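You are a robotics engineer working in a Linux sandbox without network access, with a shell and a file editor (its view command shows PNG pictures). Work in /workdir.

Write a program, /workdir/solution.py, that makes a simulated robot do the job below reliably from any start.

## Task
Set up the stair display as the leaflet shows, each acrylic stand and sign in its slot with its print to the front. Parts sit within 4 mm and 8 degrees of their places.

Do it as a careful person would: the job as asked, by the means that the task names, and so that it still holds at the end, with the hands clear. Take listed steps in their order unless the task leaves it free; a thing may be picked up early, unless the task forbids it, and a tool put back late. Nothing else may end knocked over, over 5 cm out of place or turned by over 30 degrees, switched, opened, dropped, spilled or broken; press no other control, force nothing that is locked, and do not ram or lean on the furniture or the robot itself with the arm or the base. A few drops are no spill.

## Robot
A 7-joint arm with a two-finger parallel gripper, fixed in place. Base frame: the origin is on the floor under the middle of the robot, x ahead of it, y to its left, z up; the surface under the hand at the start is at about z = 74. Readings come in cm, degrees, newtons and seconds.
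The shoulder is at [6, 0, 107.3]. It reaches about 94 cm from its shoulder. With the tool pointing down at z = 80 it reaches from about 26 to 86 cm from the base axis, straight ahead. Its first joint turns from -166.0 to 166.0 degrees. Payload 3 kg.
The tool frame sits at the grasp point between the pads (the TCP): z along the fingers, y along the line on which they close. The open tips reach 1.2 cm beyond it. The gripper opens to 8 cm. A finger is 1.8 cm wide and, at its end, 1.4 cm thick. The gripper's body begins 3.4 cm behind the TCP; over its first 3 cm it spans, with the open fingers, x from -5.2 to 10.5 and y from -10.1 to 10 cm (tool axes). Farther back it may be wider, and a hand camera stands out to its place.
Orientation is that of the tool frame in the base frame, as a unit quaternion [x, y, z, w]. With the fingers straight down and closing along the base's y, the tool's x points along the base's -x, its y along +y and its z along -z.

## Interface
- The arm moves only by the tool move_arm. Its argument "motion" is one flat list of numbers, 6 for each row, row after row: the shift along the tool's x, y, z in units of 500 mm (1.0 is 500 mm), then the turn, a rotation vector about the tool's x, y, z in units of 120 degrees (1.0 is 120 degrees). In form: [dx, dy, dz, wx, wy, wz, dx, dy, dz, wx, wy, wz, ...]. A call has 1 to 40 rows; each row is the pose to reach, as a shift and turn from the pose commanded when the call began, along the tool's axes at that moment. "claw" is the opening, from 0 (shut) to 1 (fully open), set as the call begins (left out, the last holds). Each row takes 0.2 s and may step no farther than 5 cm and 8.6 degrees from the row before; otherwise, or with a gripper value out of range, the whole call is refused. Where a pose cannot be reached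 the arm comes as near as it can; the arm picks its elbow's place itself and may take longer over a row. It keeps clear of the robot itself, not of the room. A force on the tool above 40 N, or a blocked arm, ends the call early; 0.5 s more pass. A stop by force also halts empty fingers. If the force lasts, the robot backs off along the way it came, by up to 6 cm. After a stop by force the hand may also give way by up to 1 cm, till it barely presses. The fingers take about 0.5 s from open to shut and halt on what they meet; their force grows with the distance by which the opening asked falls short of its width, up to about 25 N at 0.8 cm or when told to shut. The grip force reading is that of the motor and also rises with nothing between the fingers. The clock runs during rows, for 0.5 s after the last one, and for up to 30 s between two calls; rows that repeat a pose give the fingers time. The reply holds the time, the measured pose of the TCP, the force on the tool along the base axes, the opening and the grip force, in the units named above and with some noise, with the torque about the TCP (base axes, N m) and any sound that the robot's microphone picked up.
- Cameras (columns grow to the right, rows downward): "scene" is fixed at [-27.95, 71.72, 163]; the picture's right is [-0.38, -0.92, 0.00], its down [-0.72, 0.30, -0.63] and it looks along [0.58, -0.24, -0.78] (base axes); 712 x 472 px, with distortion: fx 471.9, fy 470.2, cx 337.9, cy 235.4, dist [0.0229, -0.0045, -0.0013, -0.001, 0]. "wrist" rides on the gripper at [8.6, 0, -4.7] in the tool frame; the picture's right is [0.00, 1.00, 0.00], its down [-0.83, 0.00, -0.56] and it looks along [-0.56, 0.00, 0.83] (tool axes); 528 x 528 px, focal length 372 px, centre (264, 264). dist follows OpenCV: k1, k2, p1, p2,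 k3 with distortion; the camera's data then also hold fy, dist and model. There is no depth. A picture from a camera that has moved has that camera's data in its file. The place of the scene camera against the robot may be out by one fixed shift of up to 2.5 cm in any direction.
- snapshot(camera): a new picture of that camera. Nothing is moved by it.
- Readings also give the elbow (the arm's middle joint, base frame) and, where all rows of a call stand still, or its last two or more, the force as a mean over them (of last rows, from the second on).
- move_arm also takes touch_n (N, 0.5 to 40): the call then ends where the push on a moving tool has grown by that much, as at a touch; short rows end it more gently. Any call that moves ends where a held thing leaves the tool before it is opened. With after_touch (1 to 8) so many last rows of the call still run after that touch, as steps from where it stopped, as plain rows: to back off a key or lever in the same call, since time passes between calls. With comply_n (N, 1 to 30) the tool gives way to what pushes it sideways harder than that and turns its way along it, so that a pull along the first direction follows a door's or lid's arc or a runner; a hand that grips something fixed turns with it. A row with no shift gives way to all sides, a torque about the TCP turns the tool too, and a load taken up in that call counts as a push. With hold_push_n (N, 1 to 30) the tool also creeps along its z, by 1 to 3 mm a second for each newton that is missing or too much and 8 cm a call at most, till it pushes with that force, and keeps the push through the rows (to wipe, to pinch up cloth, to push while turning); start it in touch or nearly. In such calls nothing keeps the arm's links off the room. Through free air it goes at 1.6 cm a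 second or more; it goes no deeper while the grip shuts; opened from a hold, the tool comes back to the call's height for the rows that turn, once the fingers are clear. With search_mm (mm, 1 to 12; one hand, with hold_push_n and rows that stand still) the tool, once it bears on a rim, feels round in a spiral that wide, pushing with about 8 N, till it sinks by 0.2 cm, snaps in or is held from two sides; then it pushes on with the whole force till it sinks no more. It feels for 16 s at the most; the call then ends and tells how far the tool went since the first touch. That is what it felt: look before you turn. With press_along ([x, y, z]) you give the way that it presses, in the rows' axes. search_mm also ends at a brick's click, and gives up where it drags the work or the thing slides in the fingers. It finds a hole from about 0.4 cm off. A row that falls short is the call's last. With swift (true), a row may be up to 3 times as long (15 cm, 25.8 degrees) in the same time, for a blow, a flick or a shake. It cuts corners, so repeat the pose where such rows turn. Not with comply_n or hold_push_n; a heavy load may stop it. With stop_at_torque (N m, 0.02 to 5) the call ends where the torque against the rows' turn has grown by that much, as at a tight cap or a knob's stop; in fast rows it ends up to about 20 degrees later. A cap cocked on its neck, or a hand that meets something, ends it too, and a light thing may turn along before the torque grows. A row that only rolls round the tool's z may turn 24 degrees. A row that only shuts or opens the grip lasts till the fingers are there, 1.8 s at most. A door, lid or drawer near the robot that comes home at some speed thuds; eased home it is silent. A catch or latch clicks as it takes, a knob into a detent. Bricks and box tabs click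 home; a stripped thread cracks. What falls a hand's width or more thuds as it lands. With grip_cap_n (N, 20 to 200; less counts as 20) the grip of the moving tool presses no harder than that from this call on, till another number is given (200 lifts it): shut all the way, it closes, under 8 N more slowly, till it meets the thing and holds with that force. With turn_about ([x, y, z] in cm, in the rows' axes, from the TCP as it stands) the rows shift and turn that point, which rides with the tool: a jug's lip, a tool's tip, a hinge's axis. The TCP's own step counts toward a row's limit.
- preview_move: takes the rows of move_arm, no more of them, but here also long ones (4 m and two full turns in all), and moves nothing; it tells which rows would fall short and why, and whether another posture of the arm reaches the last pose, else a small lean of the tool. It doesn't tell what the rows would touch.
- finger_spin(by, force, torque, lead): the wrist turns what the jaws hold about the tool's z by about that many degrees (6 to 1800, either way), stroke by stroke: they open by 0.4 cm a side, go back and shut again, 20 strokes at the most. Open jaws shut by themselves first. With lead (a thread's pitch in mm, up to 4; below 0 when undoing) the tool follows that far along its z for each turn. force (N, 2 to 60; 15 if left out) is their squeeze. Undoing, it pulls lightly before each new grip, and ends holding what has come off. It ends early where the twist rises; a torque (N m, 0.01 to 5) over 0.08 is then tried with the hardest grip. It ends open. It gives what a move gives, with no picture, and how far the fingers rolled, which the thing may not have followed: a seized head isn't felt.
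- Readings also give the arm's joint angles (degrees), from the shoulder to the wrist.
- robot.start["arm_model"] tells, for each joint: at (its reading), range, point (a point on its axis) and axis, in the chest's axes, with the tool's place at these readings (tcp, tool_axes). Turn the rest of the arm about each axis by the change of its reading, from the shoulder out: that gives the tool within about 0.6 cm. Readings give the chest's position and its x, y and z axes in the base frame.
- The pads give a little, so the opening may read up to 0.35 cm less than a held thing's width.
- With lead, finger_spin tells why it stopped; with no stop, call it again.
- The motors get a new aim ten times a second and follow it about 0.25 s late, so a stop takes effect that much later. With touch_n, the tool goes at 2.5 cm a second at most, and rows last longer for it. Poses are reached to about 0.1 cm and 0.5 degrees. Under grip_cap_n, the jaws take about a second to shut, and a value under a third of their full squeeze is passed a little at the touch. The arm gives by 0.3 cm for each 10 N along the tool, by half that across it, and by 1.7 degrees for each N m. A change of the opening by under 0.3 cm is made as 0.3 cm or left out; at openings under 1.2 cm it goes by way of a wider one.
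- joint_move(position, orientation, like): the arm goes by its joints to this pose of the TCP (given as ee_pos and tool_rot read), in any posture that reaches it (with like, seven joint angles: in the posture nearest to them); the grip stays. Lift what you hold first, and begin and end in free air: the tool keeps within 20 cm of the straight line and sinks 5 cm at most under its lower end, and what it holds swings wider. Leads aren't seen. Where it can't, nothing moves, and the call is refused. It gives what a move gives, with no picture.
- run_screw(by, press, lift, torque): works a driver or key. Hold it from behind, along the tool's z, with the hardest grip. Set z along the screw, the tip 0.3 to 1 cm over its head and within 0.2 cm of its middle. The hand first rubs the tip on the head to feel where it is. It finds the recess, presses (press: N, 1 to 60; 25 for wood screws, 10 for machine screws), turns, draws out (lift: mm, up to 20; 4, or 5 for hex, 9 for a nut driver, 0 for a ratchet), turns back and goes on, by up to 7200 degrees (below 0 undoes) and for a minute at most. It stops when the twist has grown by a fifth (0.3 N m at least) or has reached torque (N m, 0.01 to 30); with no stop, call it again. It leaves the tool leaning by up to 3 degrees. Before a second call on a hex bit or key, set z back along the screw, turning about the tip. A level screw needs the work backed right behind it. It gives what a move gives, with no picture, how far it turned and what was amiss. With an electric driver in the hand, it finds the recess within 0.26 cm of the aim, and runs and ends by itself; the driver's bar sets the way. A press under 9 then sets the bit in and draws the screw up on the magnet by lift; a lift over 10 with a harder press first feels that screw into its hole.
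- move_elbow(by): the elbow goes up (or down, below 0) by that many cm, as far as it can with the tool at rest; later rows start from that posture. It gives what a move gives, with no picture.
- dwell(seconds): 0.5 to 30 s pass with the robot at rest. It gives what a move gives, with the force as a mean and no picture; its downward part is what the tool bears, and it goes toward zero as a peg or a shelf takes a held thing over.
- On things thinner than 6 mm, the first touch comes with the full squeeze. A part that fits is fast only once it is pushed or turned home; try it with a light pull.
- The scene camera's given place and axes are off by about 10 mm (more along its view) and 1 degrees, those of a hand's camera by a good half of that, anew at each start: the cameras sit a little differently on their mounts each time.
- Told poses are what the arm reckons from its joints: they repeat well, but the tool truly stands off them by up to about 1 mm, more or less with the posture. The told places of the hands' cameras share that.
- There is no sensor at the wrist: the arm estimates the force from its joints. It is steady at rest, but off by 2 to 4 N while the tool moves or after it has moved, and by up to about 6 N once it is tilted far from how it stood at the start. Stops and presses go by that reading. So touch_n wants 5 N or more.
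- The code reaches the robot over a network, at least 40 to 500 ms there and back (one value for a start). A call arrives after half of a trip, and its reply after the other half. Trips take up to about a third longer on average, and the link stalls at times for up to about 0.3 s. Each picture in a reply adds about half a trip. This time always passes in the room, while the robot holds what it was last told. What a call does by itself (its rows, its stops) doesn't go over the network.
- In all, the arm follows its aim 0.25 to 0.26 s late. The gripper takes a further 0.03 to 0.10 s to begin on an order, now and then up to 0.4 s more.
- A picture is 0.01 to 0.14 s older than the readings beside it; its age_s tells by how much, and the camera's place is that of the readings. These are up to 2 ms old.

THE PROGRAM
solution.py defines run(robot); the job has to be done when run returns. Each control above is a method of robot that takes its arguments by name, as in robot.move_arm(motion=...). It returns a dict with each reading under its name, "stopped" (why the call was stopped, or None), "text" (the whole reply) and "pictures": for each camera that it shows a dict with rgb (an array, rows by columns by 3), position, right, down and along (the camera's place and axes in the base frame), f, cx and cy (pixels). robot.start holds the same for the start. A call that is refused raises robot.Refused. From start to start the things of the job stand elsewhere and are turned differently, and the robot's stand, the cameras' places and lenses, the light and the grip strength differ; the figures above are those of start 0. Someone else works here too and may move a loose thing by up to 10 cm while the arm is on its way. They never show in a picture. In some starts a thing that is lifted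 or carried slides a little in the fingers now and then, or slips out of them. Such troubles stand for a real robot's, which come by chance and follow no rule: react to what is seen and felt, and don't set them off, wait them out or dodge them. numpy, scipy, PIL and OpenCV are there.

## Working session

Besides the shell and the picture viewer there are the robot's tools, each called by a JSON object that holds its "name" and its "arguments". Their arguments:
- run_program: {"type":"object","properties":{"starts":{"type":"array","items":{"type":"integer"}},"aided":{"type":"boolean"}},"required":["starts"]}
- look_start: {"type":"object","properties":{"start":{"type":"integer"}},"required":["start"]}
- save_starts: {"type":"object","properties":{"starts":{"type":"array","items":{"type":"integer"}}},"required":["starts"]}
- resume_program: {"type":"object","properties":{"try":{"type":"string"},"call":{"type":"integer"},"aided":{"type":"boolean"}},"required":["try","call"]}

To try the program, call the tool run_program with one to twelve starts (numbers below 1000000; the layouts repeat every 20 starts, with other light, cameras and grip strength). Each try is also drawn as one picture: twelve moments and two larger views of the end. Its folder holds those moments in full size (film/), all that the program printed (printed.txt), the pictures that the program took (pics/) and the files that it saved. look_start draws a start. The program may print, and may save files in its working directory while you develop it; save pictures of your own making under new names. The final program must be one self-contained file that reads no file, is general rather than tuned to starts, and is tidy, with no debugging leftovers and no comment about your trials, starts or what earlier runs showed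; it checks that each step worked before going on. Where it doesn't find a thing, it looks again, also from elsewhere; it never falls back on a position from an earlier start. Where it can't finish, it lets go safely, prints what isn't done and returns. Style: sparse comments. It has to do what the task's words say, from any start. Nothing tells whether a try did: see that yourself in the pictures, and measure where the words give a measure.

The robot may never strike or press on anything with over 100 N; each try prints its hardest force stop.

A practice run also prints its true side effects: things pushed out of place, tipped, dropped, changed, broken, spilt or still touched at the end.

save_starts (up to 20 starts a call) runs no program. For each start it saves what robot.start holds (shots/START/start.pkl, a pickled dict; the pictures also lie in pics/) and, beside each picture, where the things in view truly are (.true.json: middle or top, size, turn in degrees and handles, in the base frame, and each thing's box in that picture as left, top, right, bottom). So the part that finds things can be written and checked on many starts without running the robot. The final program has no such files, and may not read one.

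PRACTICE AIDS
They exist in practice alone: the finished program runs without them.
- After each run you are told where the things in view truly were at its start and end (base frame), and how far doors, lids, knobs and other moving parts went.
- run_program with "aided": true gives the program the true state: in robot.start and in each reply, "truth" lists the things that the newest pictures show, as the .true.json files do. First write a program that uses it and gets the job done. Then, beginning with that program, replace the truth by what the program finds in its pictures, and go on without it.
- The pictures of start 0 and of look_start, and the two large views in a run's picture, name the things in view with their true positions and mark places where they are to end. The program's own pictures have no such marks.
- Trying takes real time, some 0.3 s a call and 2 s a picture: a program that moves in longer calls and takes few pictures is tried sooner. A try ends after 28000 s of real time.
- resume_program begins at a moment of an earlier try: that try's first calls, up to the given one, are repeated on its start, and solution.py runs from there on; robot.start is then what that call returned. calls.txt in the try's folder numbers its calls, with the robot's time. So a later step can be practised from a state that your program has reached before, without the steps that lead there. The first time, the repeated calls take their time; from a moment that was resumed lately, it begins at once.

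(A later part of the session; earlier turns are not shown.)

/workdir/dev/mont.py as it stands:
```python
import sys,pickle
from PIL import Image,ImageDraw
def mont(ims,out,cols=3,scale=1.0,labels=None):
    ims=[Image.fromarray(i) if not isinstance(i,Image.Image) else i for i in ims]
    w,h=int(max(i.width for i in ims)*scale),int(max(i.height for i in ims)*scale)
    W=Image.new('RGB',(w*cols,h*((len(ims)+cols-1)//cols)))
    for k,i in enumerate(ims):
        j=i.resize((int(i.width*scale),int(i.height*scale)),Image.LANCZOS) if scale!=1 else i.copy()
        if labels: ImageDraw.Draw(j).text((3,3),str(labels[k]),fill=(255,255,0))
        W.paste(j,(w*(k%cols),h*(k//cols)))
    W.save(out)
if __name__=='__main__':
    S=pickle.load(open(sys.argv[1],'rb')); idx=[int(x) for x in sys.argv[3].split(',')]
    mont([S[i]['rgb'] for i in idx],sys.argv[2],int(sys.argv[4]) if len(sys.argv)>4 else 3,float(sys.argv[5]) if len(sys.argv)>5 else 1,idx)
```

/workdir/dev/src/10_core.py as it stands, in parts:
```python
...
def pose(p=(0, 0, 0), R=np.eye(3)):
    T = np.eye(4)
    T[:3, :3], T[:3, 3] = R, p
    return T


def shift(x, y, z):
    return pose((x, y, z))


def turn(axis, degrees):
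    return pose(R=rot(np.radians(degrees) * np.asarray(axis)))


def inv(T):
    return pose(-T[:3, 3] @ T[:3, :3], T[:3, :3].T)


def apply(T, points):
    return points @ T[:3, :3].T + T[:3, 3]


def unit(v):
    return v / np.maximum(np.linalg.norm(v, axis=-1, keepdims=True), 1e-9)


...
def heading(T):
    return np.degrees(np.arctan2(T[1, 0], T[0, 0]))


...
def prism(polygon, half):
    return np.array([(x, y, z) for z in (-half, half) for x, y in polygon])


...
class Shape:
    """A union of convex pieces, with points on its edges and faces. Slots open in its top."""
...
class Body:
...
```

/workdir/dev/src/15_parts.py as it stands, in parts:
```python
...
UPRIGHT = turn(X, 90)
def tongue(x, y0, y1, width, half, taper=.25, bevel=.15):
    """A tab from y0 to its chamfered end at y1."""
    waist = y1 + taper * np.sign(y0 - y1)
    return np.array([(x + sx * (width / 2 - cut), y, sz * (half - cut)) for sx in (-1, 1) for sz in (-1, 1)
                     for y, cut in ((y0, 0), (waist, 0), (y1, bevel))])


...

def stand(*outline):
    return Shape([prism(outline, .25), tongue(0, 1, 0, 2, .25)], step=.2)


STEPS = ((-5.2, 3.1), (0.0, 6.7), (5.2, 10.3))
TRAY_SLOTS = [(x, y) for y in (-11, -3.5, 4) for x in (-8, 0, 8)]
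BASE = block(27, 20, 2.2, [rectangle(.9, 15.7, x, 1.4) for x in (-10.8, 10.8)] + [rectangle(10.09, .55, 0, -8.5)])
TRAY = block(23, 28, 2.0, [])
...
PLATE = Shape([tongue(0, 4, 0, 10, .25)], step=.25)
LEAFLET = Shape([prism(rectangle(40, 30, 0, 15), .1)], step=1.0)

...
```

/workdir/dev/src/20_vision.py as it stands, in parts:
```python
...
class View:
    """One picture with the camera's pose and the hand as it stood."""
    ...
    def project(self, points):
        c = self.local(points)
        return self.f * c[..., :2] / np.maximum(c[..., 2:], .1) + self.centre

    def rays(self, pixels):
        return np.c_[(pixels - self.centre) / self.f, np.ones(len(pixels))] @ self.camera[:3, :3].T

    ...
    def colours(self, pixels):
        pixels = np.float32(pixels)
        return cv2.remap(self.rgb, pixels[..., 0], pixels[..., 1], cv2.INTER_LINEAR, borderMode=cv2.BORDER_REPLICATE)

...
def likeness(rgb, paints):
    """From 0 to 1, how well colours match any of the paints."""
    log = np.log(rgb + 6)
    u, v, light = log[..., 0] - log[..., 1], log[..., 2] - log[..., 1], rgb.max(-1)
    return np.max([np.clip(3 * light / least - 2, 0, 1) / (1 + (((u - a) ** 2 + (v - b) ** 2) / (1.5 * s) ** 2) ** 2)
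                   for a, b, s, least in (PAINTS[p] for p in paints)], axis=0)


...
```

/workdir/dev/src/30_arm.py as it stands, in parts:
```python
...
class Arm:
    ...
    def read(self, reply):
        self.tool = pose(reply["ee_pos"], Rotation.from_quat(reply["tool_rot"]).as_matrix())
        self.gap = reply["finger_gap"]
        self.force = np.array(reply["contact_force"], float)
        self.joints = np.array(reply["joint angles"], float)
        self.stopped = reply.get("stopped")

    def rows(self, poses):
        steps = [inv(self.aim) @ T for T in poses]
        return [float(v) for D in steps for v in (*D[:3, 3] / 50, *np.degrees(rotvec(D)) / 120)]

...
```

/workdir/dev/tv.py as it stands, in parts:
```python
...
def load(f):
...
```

View /workdir/v/a.png

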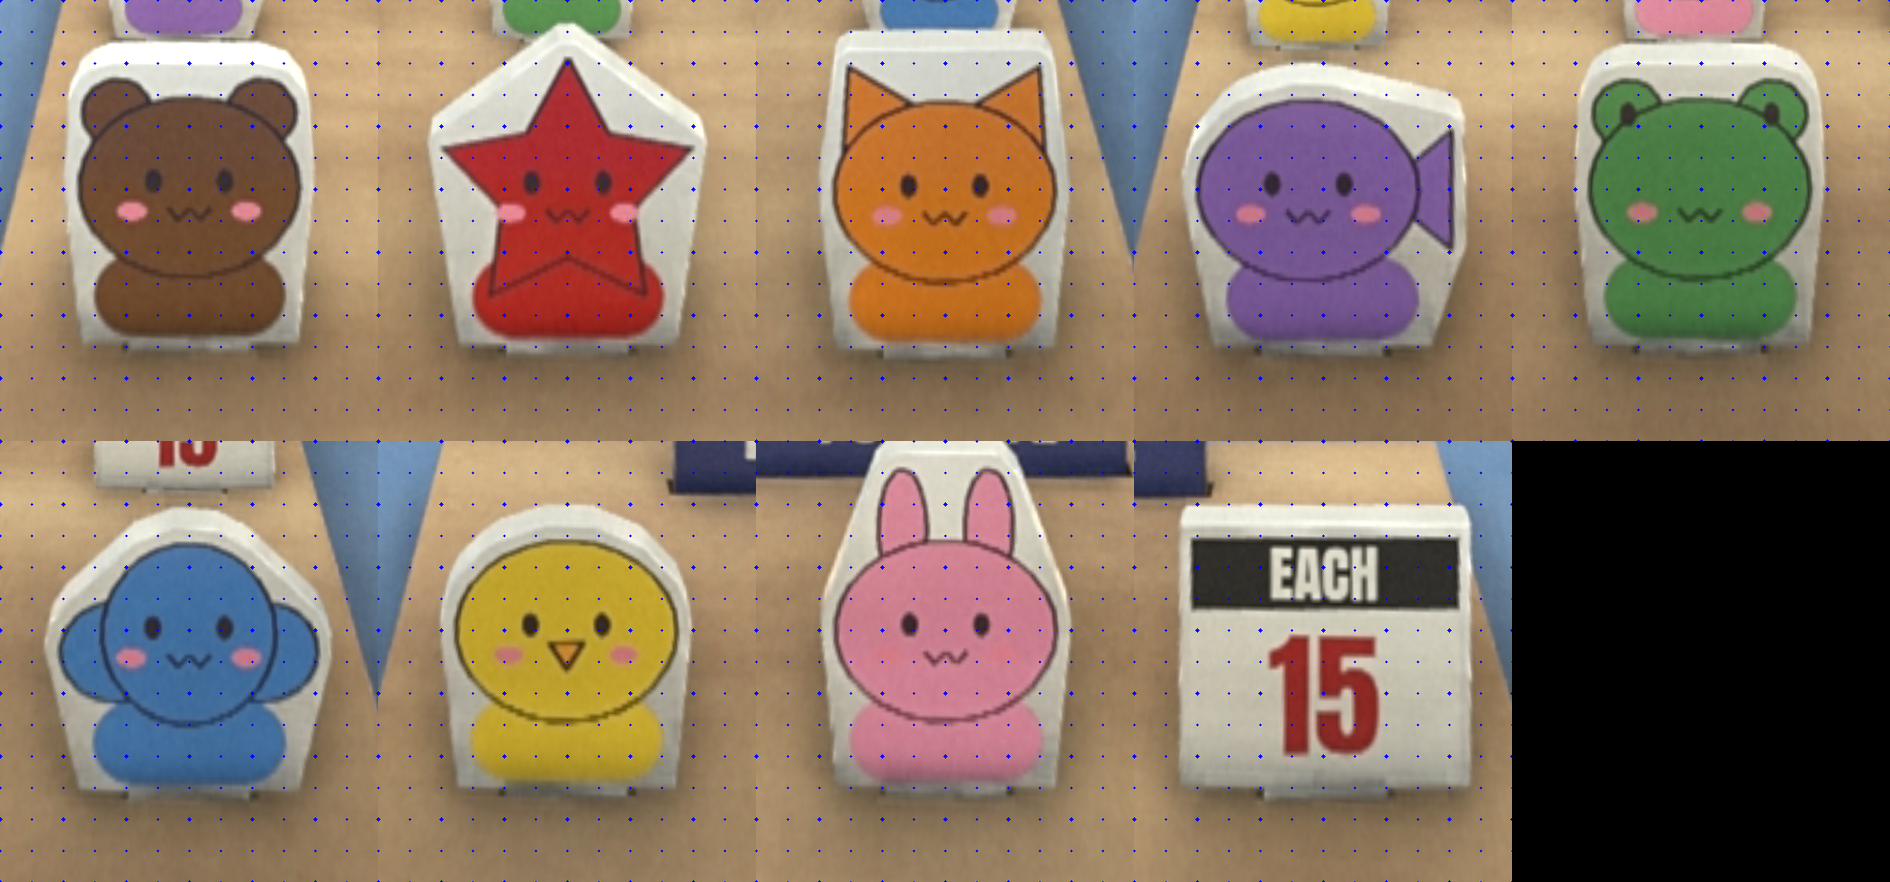

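```bash
cd /workdir; sed -i 's/for y in (-11, -3.5, 4)/for y in (-10.5, -3, 4.5)/' dev/src/15_parts.py
cat > dev/t5.py <<'EOF'
exec(open('/workdir/dev/tv.py').read())
S,V,base,m,d=load('runs/007_start2/shots.pkl')
tr={t['name']:t for p in S for t in p['truth']}
c=np.array(tr['frog acrylic stand']['centre']); T=pose((c[0],c[1],76))@turn(Z,-85.5)@shift(0,3,0)
tray=Body('tray',TRAY,['wood'],T); r=fit([tray],V[:2]+V[8:9]+V[18:19]+V[24:25],[],T,(.3,.3,.1,.05,.05,1)); tray.T=r.move@T; print(r.quality,(inv(T)@tray.T)[:3,3],heading(tray.T))
names=['bear','star','cat','fish','frog','cloud','bird','rabbit','price']
H=dict(bear=[(1.8,1),(2.05,3.6),(1.97,5.0),(1.7,5.5),(1.2,5.72)],frog=[(1.8,1),(2.05,3.6),(1.97,5.0),(1.7,5.5),(1.2,5.72)],
 star=[(1.8,1),(2.28,4.3),(.1,6.0)],cat=[(1.8,1),(2.05,3.6),(1.75,5.9),(1.6,6.0)],cloud=[(1.8,1),(2.35,3.2),(2.2,3.8),(1.0,5.1),(.35,5.4)],
 bird=[(1.8,1),(2.05,3.6),(1.85,4.4),(1.2,5.1),(.4,5.4)],rabbit=[(1.8,1),(2.05,3.6),(1.9,4.2),(1.1,6.3),(.8,6.5)],price=[(2.4,1),(2.4,5.4)],
 fish=[(1.8,1),(2.4,2.6),(2.4,4.7),(.2,5.4),(-.7,5.4),(-1.5,5.05),(-2.1,4.4),(-2.3,3.6),(-1.8,1)])
def full(nm,h): 
    h=np.array(h); return h if nm=='fish' else np.vstack([h,h[::-1]*(-1,1)])
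ims=[]
for nm,(x,y) in zip(names,TRAY_SLOTS):
    I=[k for k,p in enumerate(S) if p['tag'].startswith(nm)]; h=np.array(H[nm],float); F=tray.T@shift(x,y,-1)@UPRIGHT
    for it in range(4):
        b=Body(nm,stand(*full(nm,h)),['white'],F); r=fit([b],[V[i] for i in I],[tray],F,(.1,.01,.1,.1,.1,.1)); F=r.move@F
        pol=full(nm,h); rows=[]
        for v,p,n,c,q,fr in r.matches:
            l=apply(inv(fr),p); k=(l[:,1]>1.05)&(abs(abs(l[:,2])-.25)<.01); l,p,n,c,q=l[k],p[k],n[k],c[k],q[k]
            a=pol; e=np.roll(pol,-1,0)-a; t=np.clip(((l[:,None,:2]-a)*e).sum(2)/(e*e).sum(1),0,1); j=np.linalg.norm(a+t[...,None]*e-l[:,None,:2],axis=2).argmin(1)
            rows.append((v,j,t[range(len(j)),j],l[:,2],n,c,q))
        def res(z):
            hh=z.reshape(-1,2).copy(); hh[0,1]=1; pol=full(nm,hh); e=np.roll(pol,-1,0)-pol
            return np.concatenate([((v.project(apply(F,np.c_[pol[j]+t[:,None]*e[j],w]))*n).sum(1)-c)*q for v,j,t,w,n,c,q in rows]+[(z-h.ravel())*8])
        h=least_squares(res,h.ravel(),loss='soft_l1',f_scale=.4).x.reshape(-1,2); h[0,1]=1
    print(nm,[tuple(p) for p in h.round(2).tolist()],round(r.quality,2),(inv(tray.T@shift(x,y,-1)@UPRIGHT)@F)[:3,3].round(2))
    i=I[0]; k=60; gy,gx=np.mgrid[7:0:-1/k,-3:3:1/k]
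    im=np.clip(V[i].colours(V[i].project(apply(F,np.stack([gx,gy,0*gx+.25],-1))))*1.35,0,255).astype(np.uint8)
    cv2.polylines(im,[((full(nm,h)*(1,-1)+(3,7))*k*16).astype(np.int32)],True,(255,0,0),1,cv2.LINE_AA,4)
    ims.append(im)
mont(ims,'v/a.png',5,.9)
pickle.dump((tray.T,m),open('v/tray2.pkl','wb'))
EOF
python3 dev/t5.py
```

```text
0.48516920892985393 [-0.04106307  0.16445516  0.08134809] -85.32116126504914
bear [(1.79, 1.0), (2.05, 3.58), (1.98, 5.03), (1.77, 5.47), (1.26, 5.66)] 0.87 [-0.04 -0.03  0.03]
star [(1.8, 1.0), (2.29, 4.35), (0.15, 5.93)] 0.9 [-0.03  0.03  0.06]
cat [(1.8, 1.0), (2.06, 3.6), (1.79, 5.84), (1.58, 6.03)] 0.65 [-0.04 -0.01  0.04]
fish [(1.8, 1.0), (2.38, 2.65), (2.35, 4.78), (0.16, 5.33), (-0.66, 5.32), (-1.47, 5.03), (-2.12, 4.33), (-2.28, 3.55), (-1.78, 1.0)] 0.89 [-0.05 -0.02  0.05]
frog [(1.8, 1.0), (2.06, 3.56), (1.99, 4.98), (1.78, 5.42), (0.97, 5.74)] 0.76 [-0.06 -0.01  0.02]
cloud [(1.8, 1.0), (2.36, 3.22), (2.24, 3.84), (0.97, 5.02), (0.29, 5.31)] 0.83 [-0.03 -0.03  0.06]
bird [(1.78, 1.0), (2.06, 3.66), (1.88, 4.43), (1.25, 5.04), (0.4, 5.34)] 0.87 [-0.05 -0.03  0.06]
rabbit [(1.81, 1.0), (2.07, 3.71), (1.92, 4.16), (1.14, 6.26), (0.81, 6.46)] 0.87 [-0.02 -0.01  0.01]
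price [(2.38, 1.0), (2.37, 5.38)] 0.85 [-0.02 -0.06  0.07]
```

View /workdir/v/a.png

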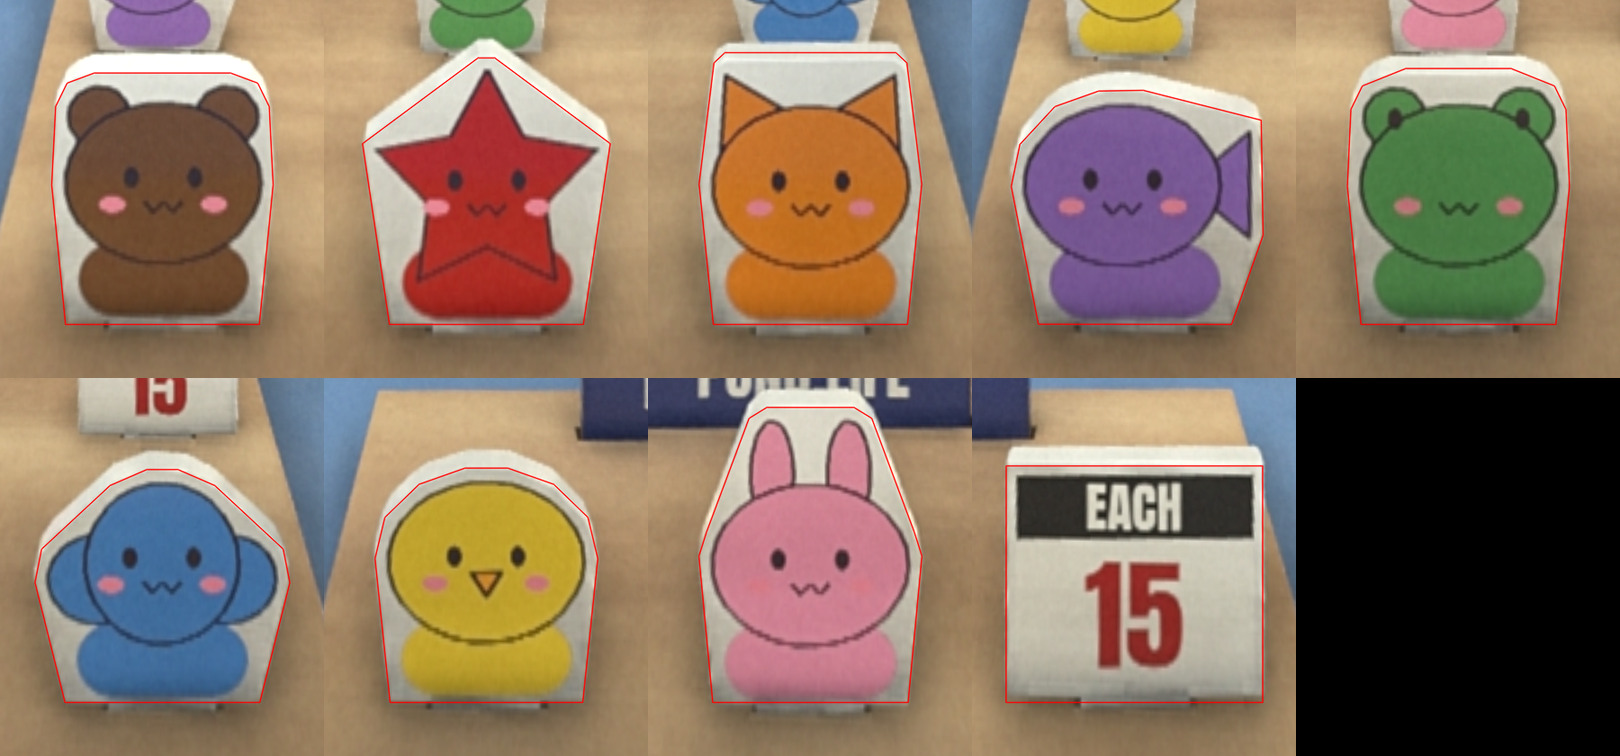

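```bash
cd /workdir; python3 - <<'EOF'
p='/workdir/dev/src/15_parts.py'
s=open(p).read()
s=s.replace('''def stand(*outline):
    return Shape([prism(outline, .25), tongue(0, 1, 0, 2, .25)], step=.2)
''','''def stand(right, left=None):
    outline = [(1.8, 1), *right, *[(-x, y) for x, y in (left or right)], (-1.8, 1)]
    return Shape([prism(outline, .25), tongue(0, 1, 0, 2, .25)], step=.2)
''')
s=s.replace('''LEAFLET = ''','''STANDS = {
    "cloud": stand([(2.36, 3.22), (2.24, 3.84), (.97, 5.05), (.3, 5.35)]),
    "star": stand([(2.29, 4.35), (.15, 5.96)]),
    "fish": stand([(2.38, 2.65), (2.36, 4.78), (.16, 5.35)], [(2.28, 3.55), (2.12, 4.33), (1.47, 5.05), (.66, 5.35)]),
    "cat": stand([(2.06, 3.6), (1.79, 5.84), (1.58, 6.0)]),
    "rabbit": stand([(2.07, 3.7), (1.92, 4.16), (1.14, 6.26), (.81, 6.48)]),
    "bear": stand([(2.05, 3.58), (1.98, 5.03), (1.77, 5.47), (1.26, 5.68)]),
    "frog": stand([(2.05, 3.58), (1.98, 5.0), (1.77, 5.45), (1.2, 5.7)]),
    "price": stand([(2.38, 1), (2.38, 5.38)]),
    "bird": stand([(2.06, 3.66), (1.88, 4.43), (1.25, 5.06), (.4, 5.36)]),
}
LEAFLET = ''')
open(p,'w').write(s)
EOF
cat > dev/t6.py <<'EOF'
exec(open('/workdir/dev/tv.py').read())
S,V,base,m,d=load('runs/007_start2/shots.pkl')
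c=np.array([np.median(p['rgb'][495:515,3:23].reshape(-1,3),0) for p in S]); l=np.log(c+6); print(np.c_[c[:,1],l[:,0]-l[:,1],l[:,2]-l[:,1]][::3].round(2).T)
w=[]
for v in V[::3]:
    k=likeness(v.rgb,['wood'])>.5; l=np.log(np.median(v.rgb[k],0)+6); w.append([np.exp(l[1]),l[0]-l[1],l[2]-l[1]])
print(np.round(w,2).T)
A=pickle.load(open('runs/003_start2/shots.pkl','rb'))
mont([A[17]['rgb'],S[0]['rgb'],S[1]['rgb']],'v/a.png',3,1)
v=View(A[17],m)
def hit(v,u,z): r=v.rays(np.array([u],float))[0]; return v.eye+r*(z-v.eye[2])/r[2]
print(hit(v,(317,188),74.1),hit(v,(10,187),74.1))
pickle.dump(0,open('/tmp/x','wb'))
EOF
python3 dev/t6.py
```

```text
[[ 1.25e+02  1.02e+02  1.43e+02  1.00e+02  1.14e+02  1.07e+02  1.01e+02
   1.07e+02  1.05e+02  1.04e+02  1.05e+02  1.01e+02  1.04e+02]
 [-2.00e-02 -3.00e-02 -2.00e-02 -2.00e-02 -2.00e-02 -4.00e-02 -2.00e-02
  -4.00e-02  2.00e-02 -3.00e-02  0.00e+00 -3.00e-02 -2.00e-02]
 [-4.00e-02 -5.00e-02 -3.00e-02 -5.00e-02 -8.00e-02 -5.00e-02 -6.00e-02
  -5.00e-02 -1.00e-01 -3.00e-02 -6.00e-02 -3.00e-02 -7.00e-02]]
[[131.   121.   147.   109.   112.   107.   109.   110.   117.   110.
  113.   110.   110.  ]
 [  0.15   0.16   0.15   0.17   0.17   0.18   0.18   0.17   0.18   0.17
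    0.18   0.18   0.18]
 [ -0.24  -0.26  -0.24  -0.26  -0.26  -0.27  -0.27  -0.26  -0.26  -0.26
   -0.27  -0.26  -0.27]]
[88.34966155 19.08624797 74.1       ] [ 87.76356056 -22.37785592  74.1       ]
```

View /workdir/v/a.png

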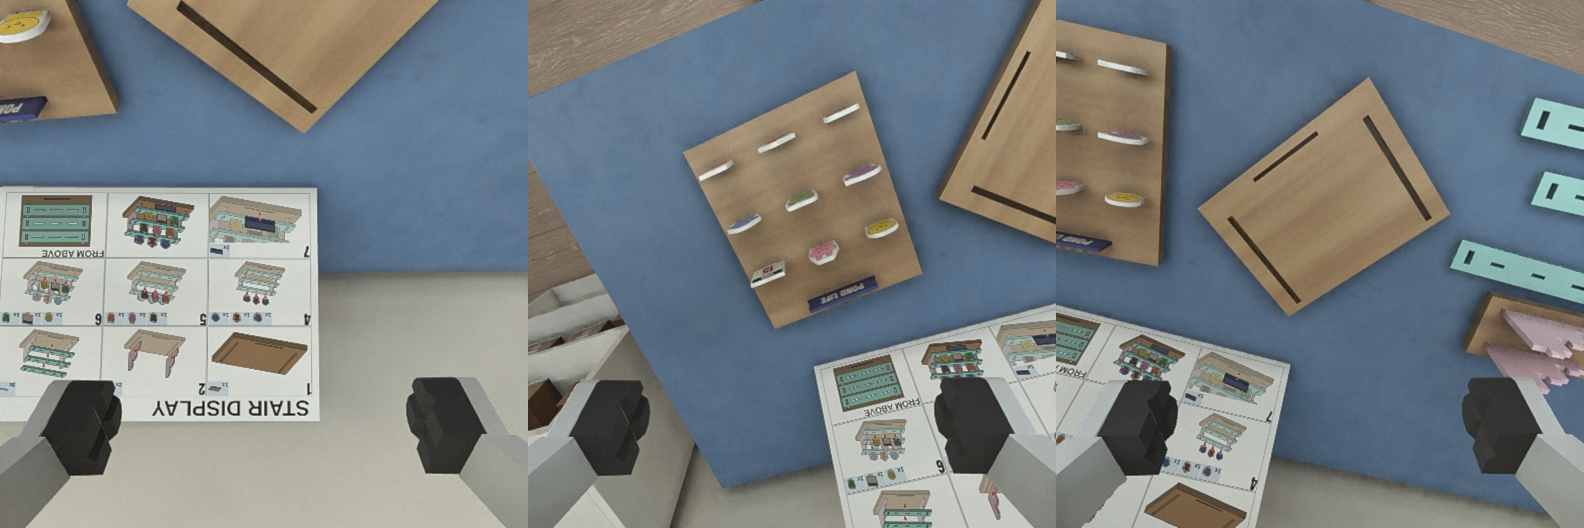

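```bash
cd /workdir; cat > dev/t7.py <<'EOF'
exec(open('/workdir/dev/tv.py').read())
S,V,base,m,d=load('runs/007_start2/shots.pkl')
A=pickle.load(open('runs/003_start2/shots.pkl','rb')); v17=View(A[17],m)
pts={'c0':[(v17,(317,188)),(V[1],(1290-1056,364))],'c1':[(V[0],(813-528,365))],'c3':[(v17,(319,421))]}
def tri(obs):
    Aa=0;b=0
    for v,u in obs:
        r=unit(v.rays(np.array([u],float))[0]); P=np.eye(3)-np.outer(r,r); Aa=Aa+P; b=b+P@v.eye
    return np.linalg.solve(Aa,b)
print(tri(pts['c0']))
def res(x):
    T=shift(*x[:3])@turn(Z,x[3])@turn(X,x[4]); w,h=x[5:7]
    P={'c0':(-w/2,0,0),'c1':(w/2,0,0),'c3':(-w/2,h,0)}; out=[]
    for k in pts:
        for v,u in pts[k]: out+=list(v.project(apply(T,np.array(P[k],float)))-u)
    for v,u,s in ((V[0],(845-528,527),1),(V[1],(1260-1056,527),-1),(v17,(0,186.5),0),(v17,(130,421),2)):
        a,b={1:((w/2,0,0),(w/2,h,0)),-1:((-w/2,0,0),(-w/2,h,0)),0:((-w/2,0,0),(w/2,0,0)),2:((-w/2,h,0),(w/2,h,0))}[s]
        a,b=v.project(apply(T,np.array([a,b],float))); t=unit(b-a); out.append(t[0]*(u-a)[1]-t[1]*(u-a)[0])
    return out
r=least_squares(res,[88,-2,74,-90,60,42,30]); print(r.x.round(2),np.round(r.fun,1))
EOF
python3 dev/t7.py
```

```text
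[86.93581591 18.80068867 75.59981589]
[ 87.05  -2.    75.01 -90.97  60.52  42.11  29.72] [ 1.1 -0.5  1.1  0.4  0.5  1.3  1.7  0.1 -0.1 -3.7 -0.7 -0.2]
```

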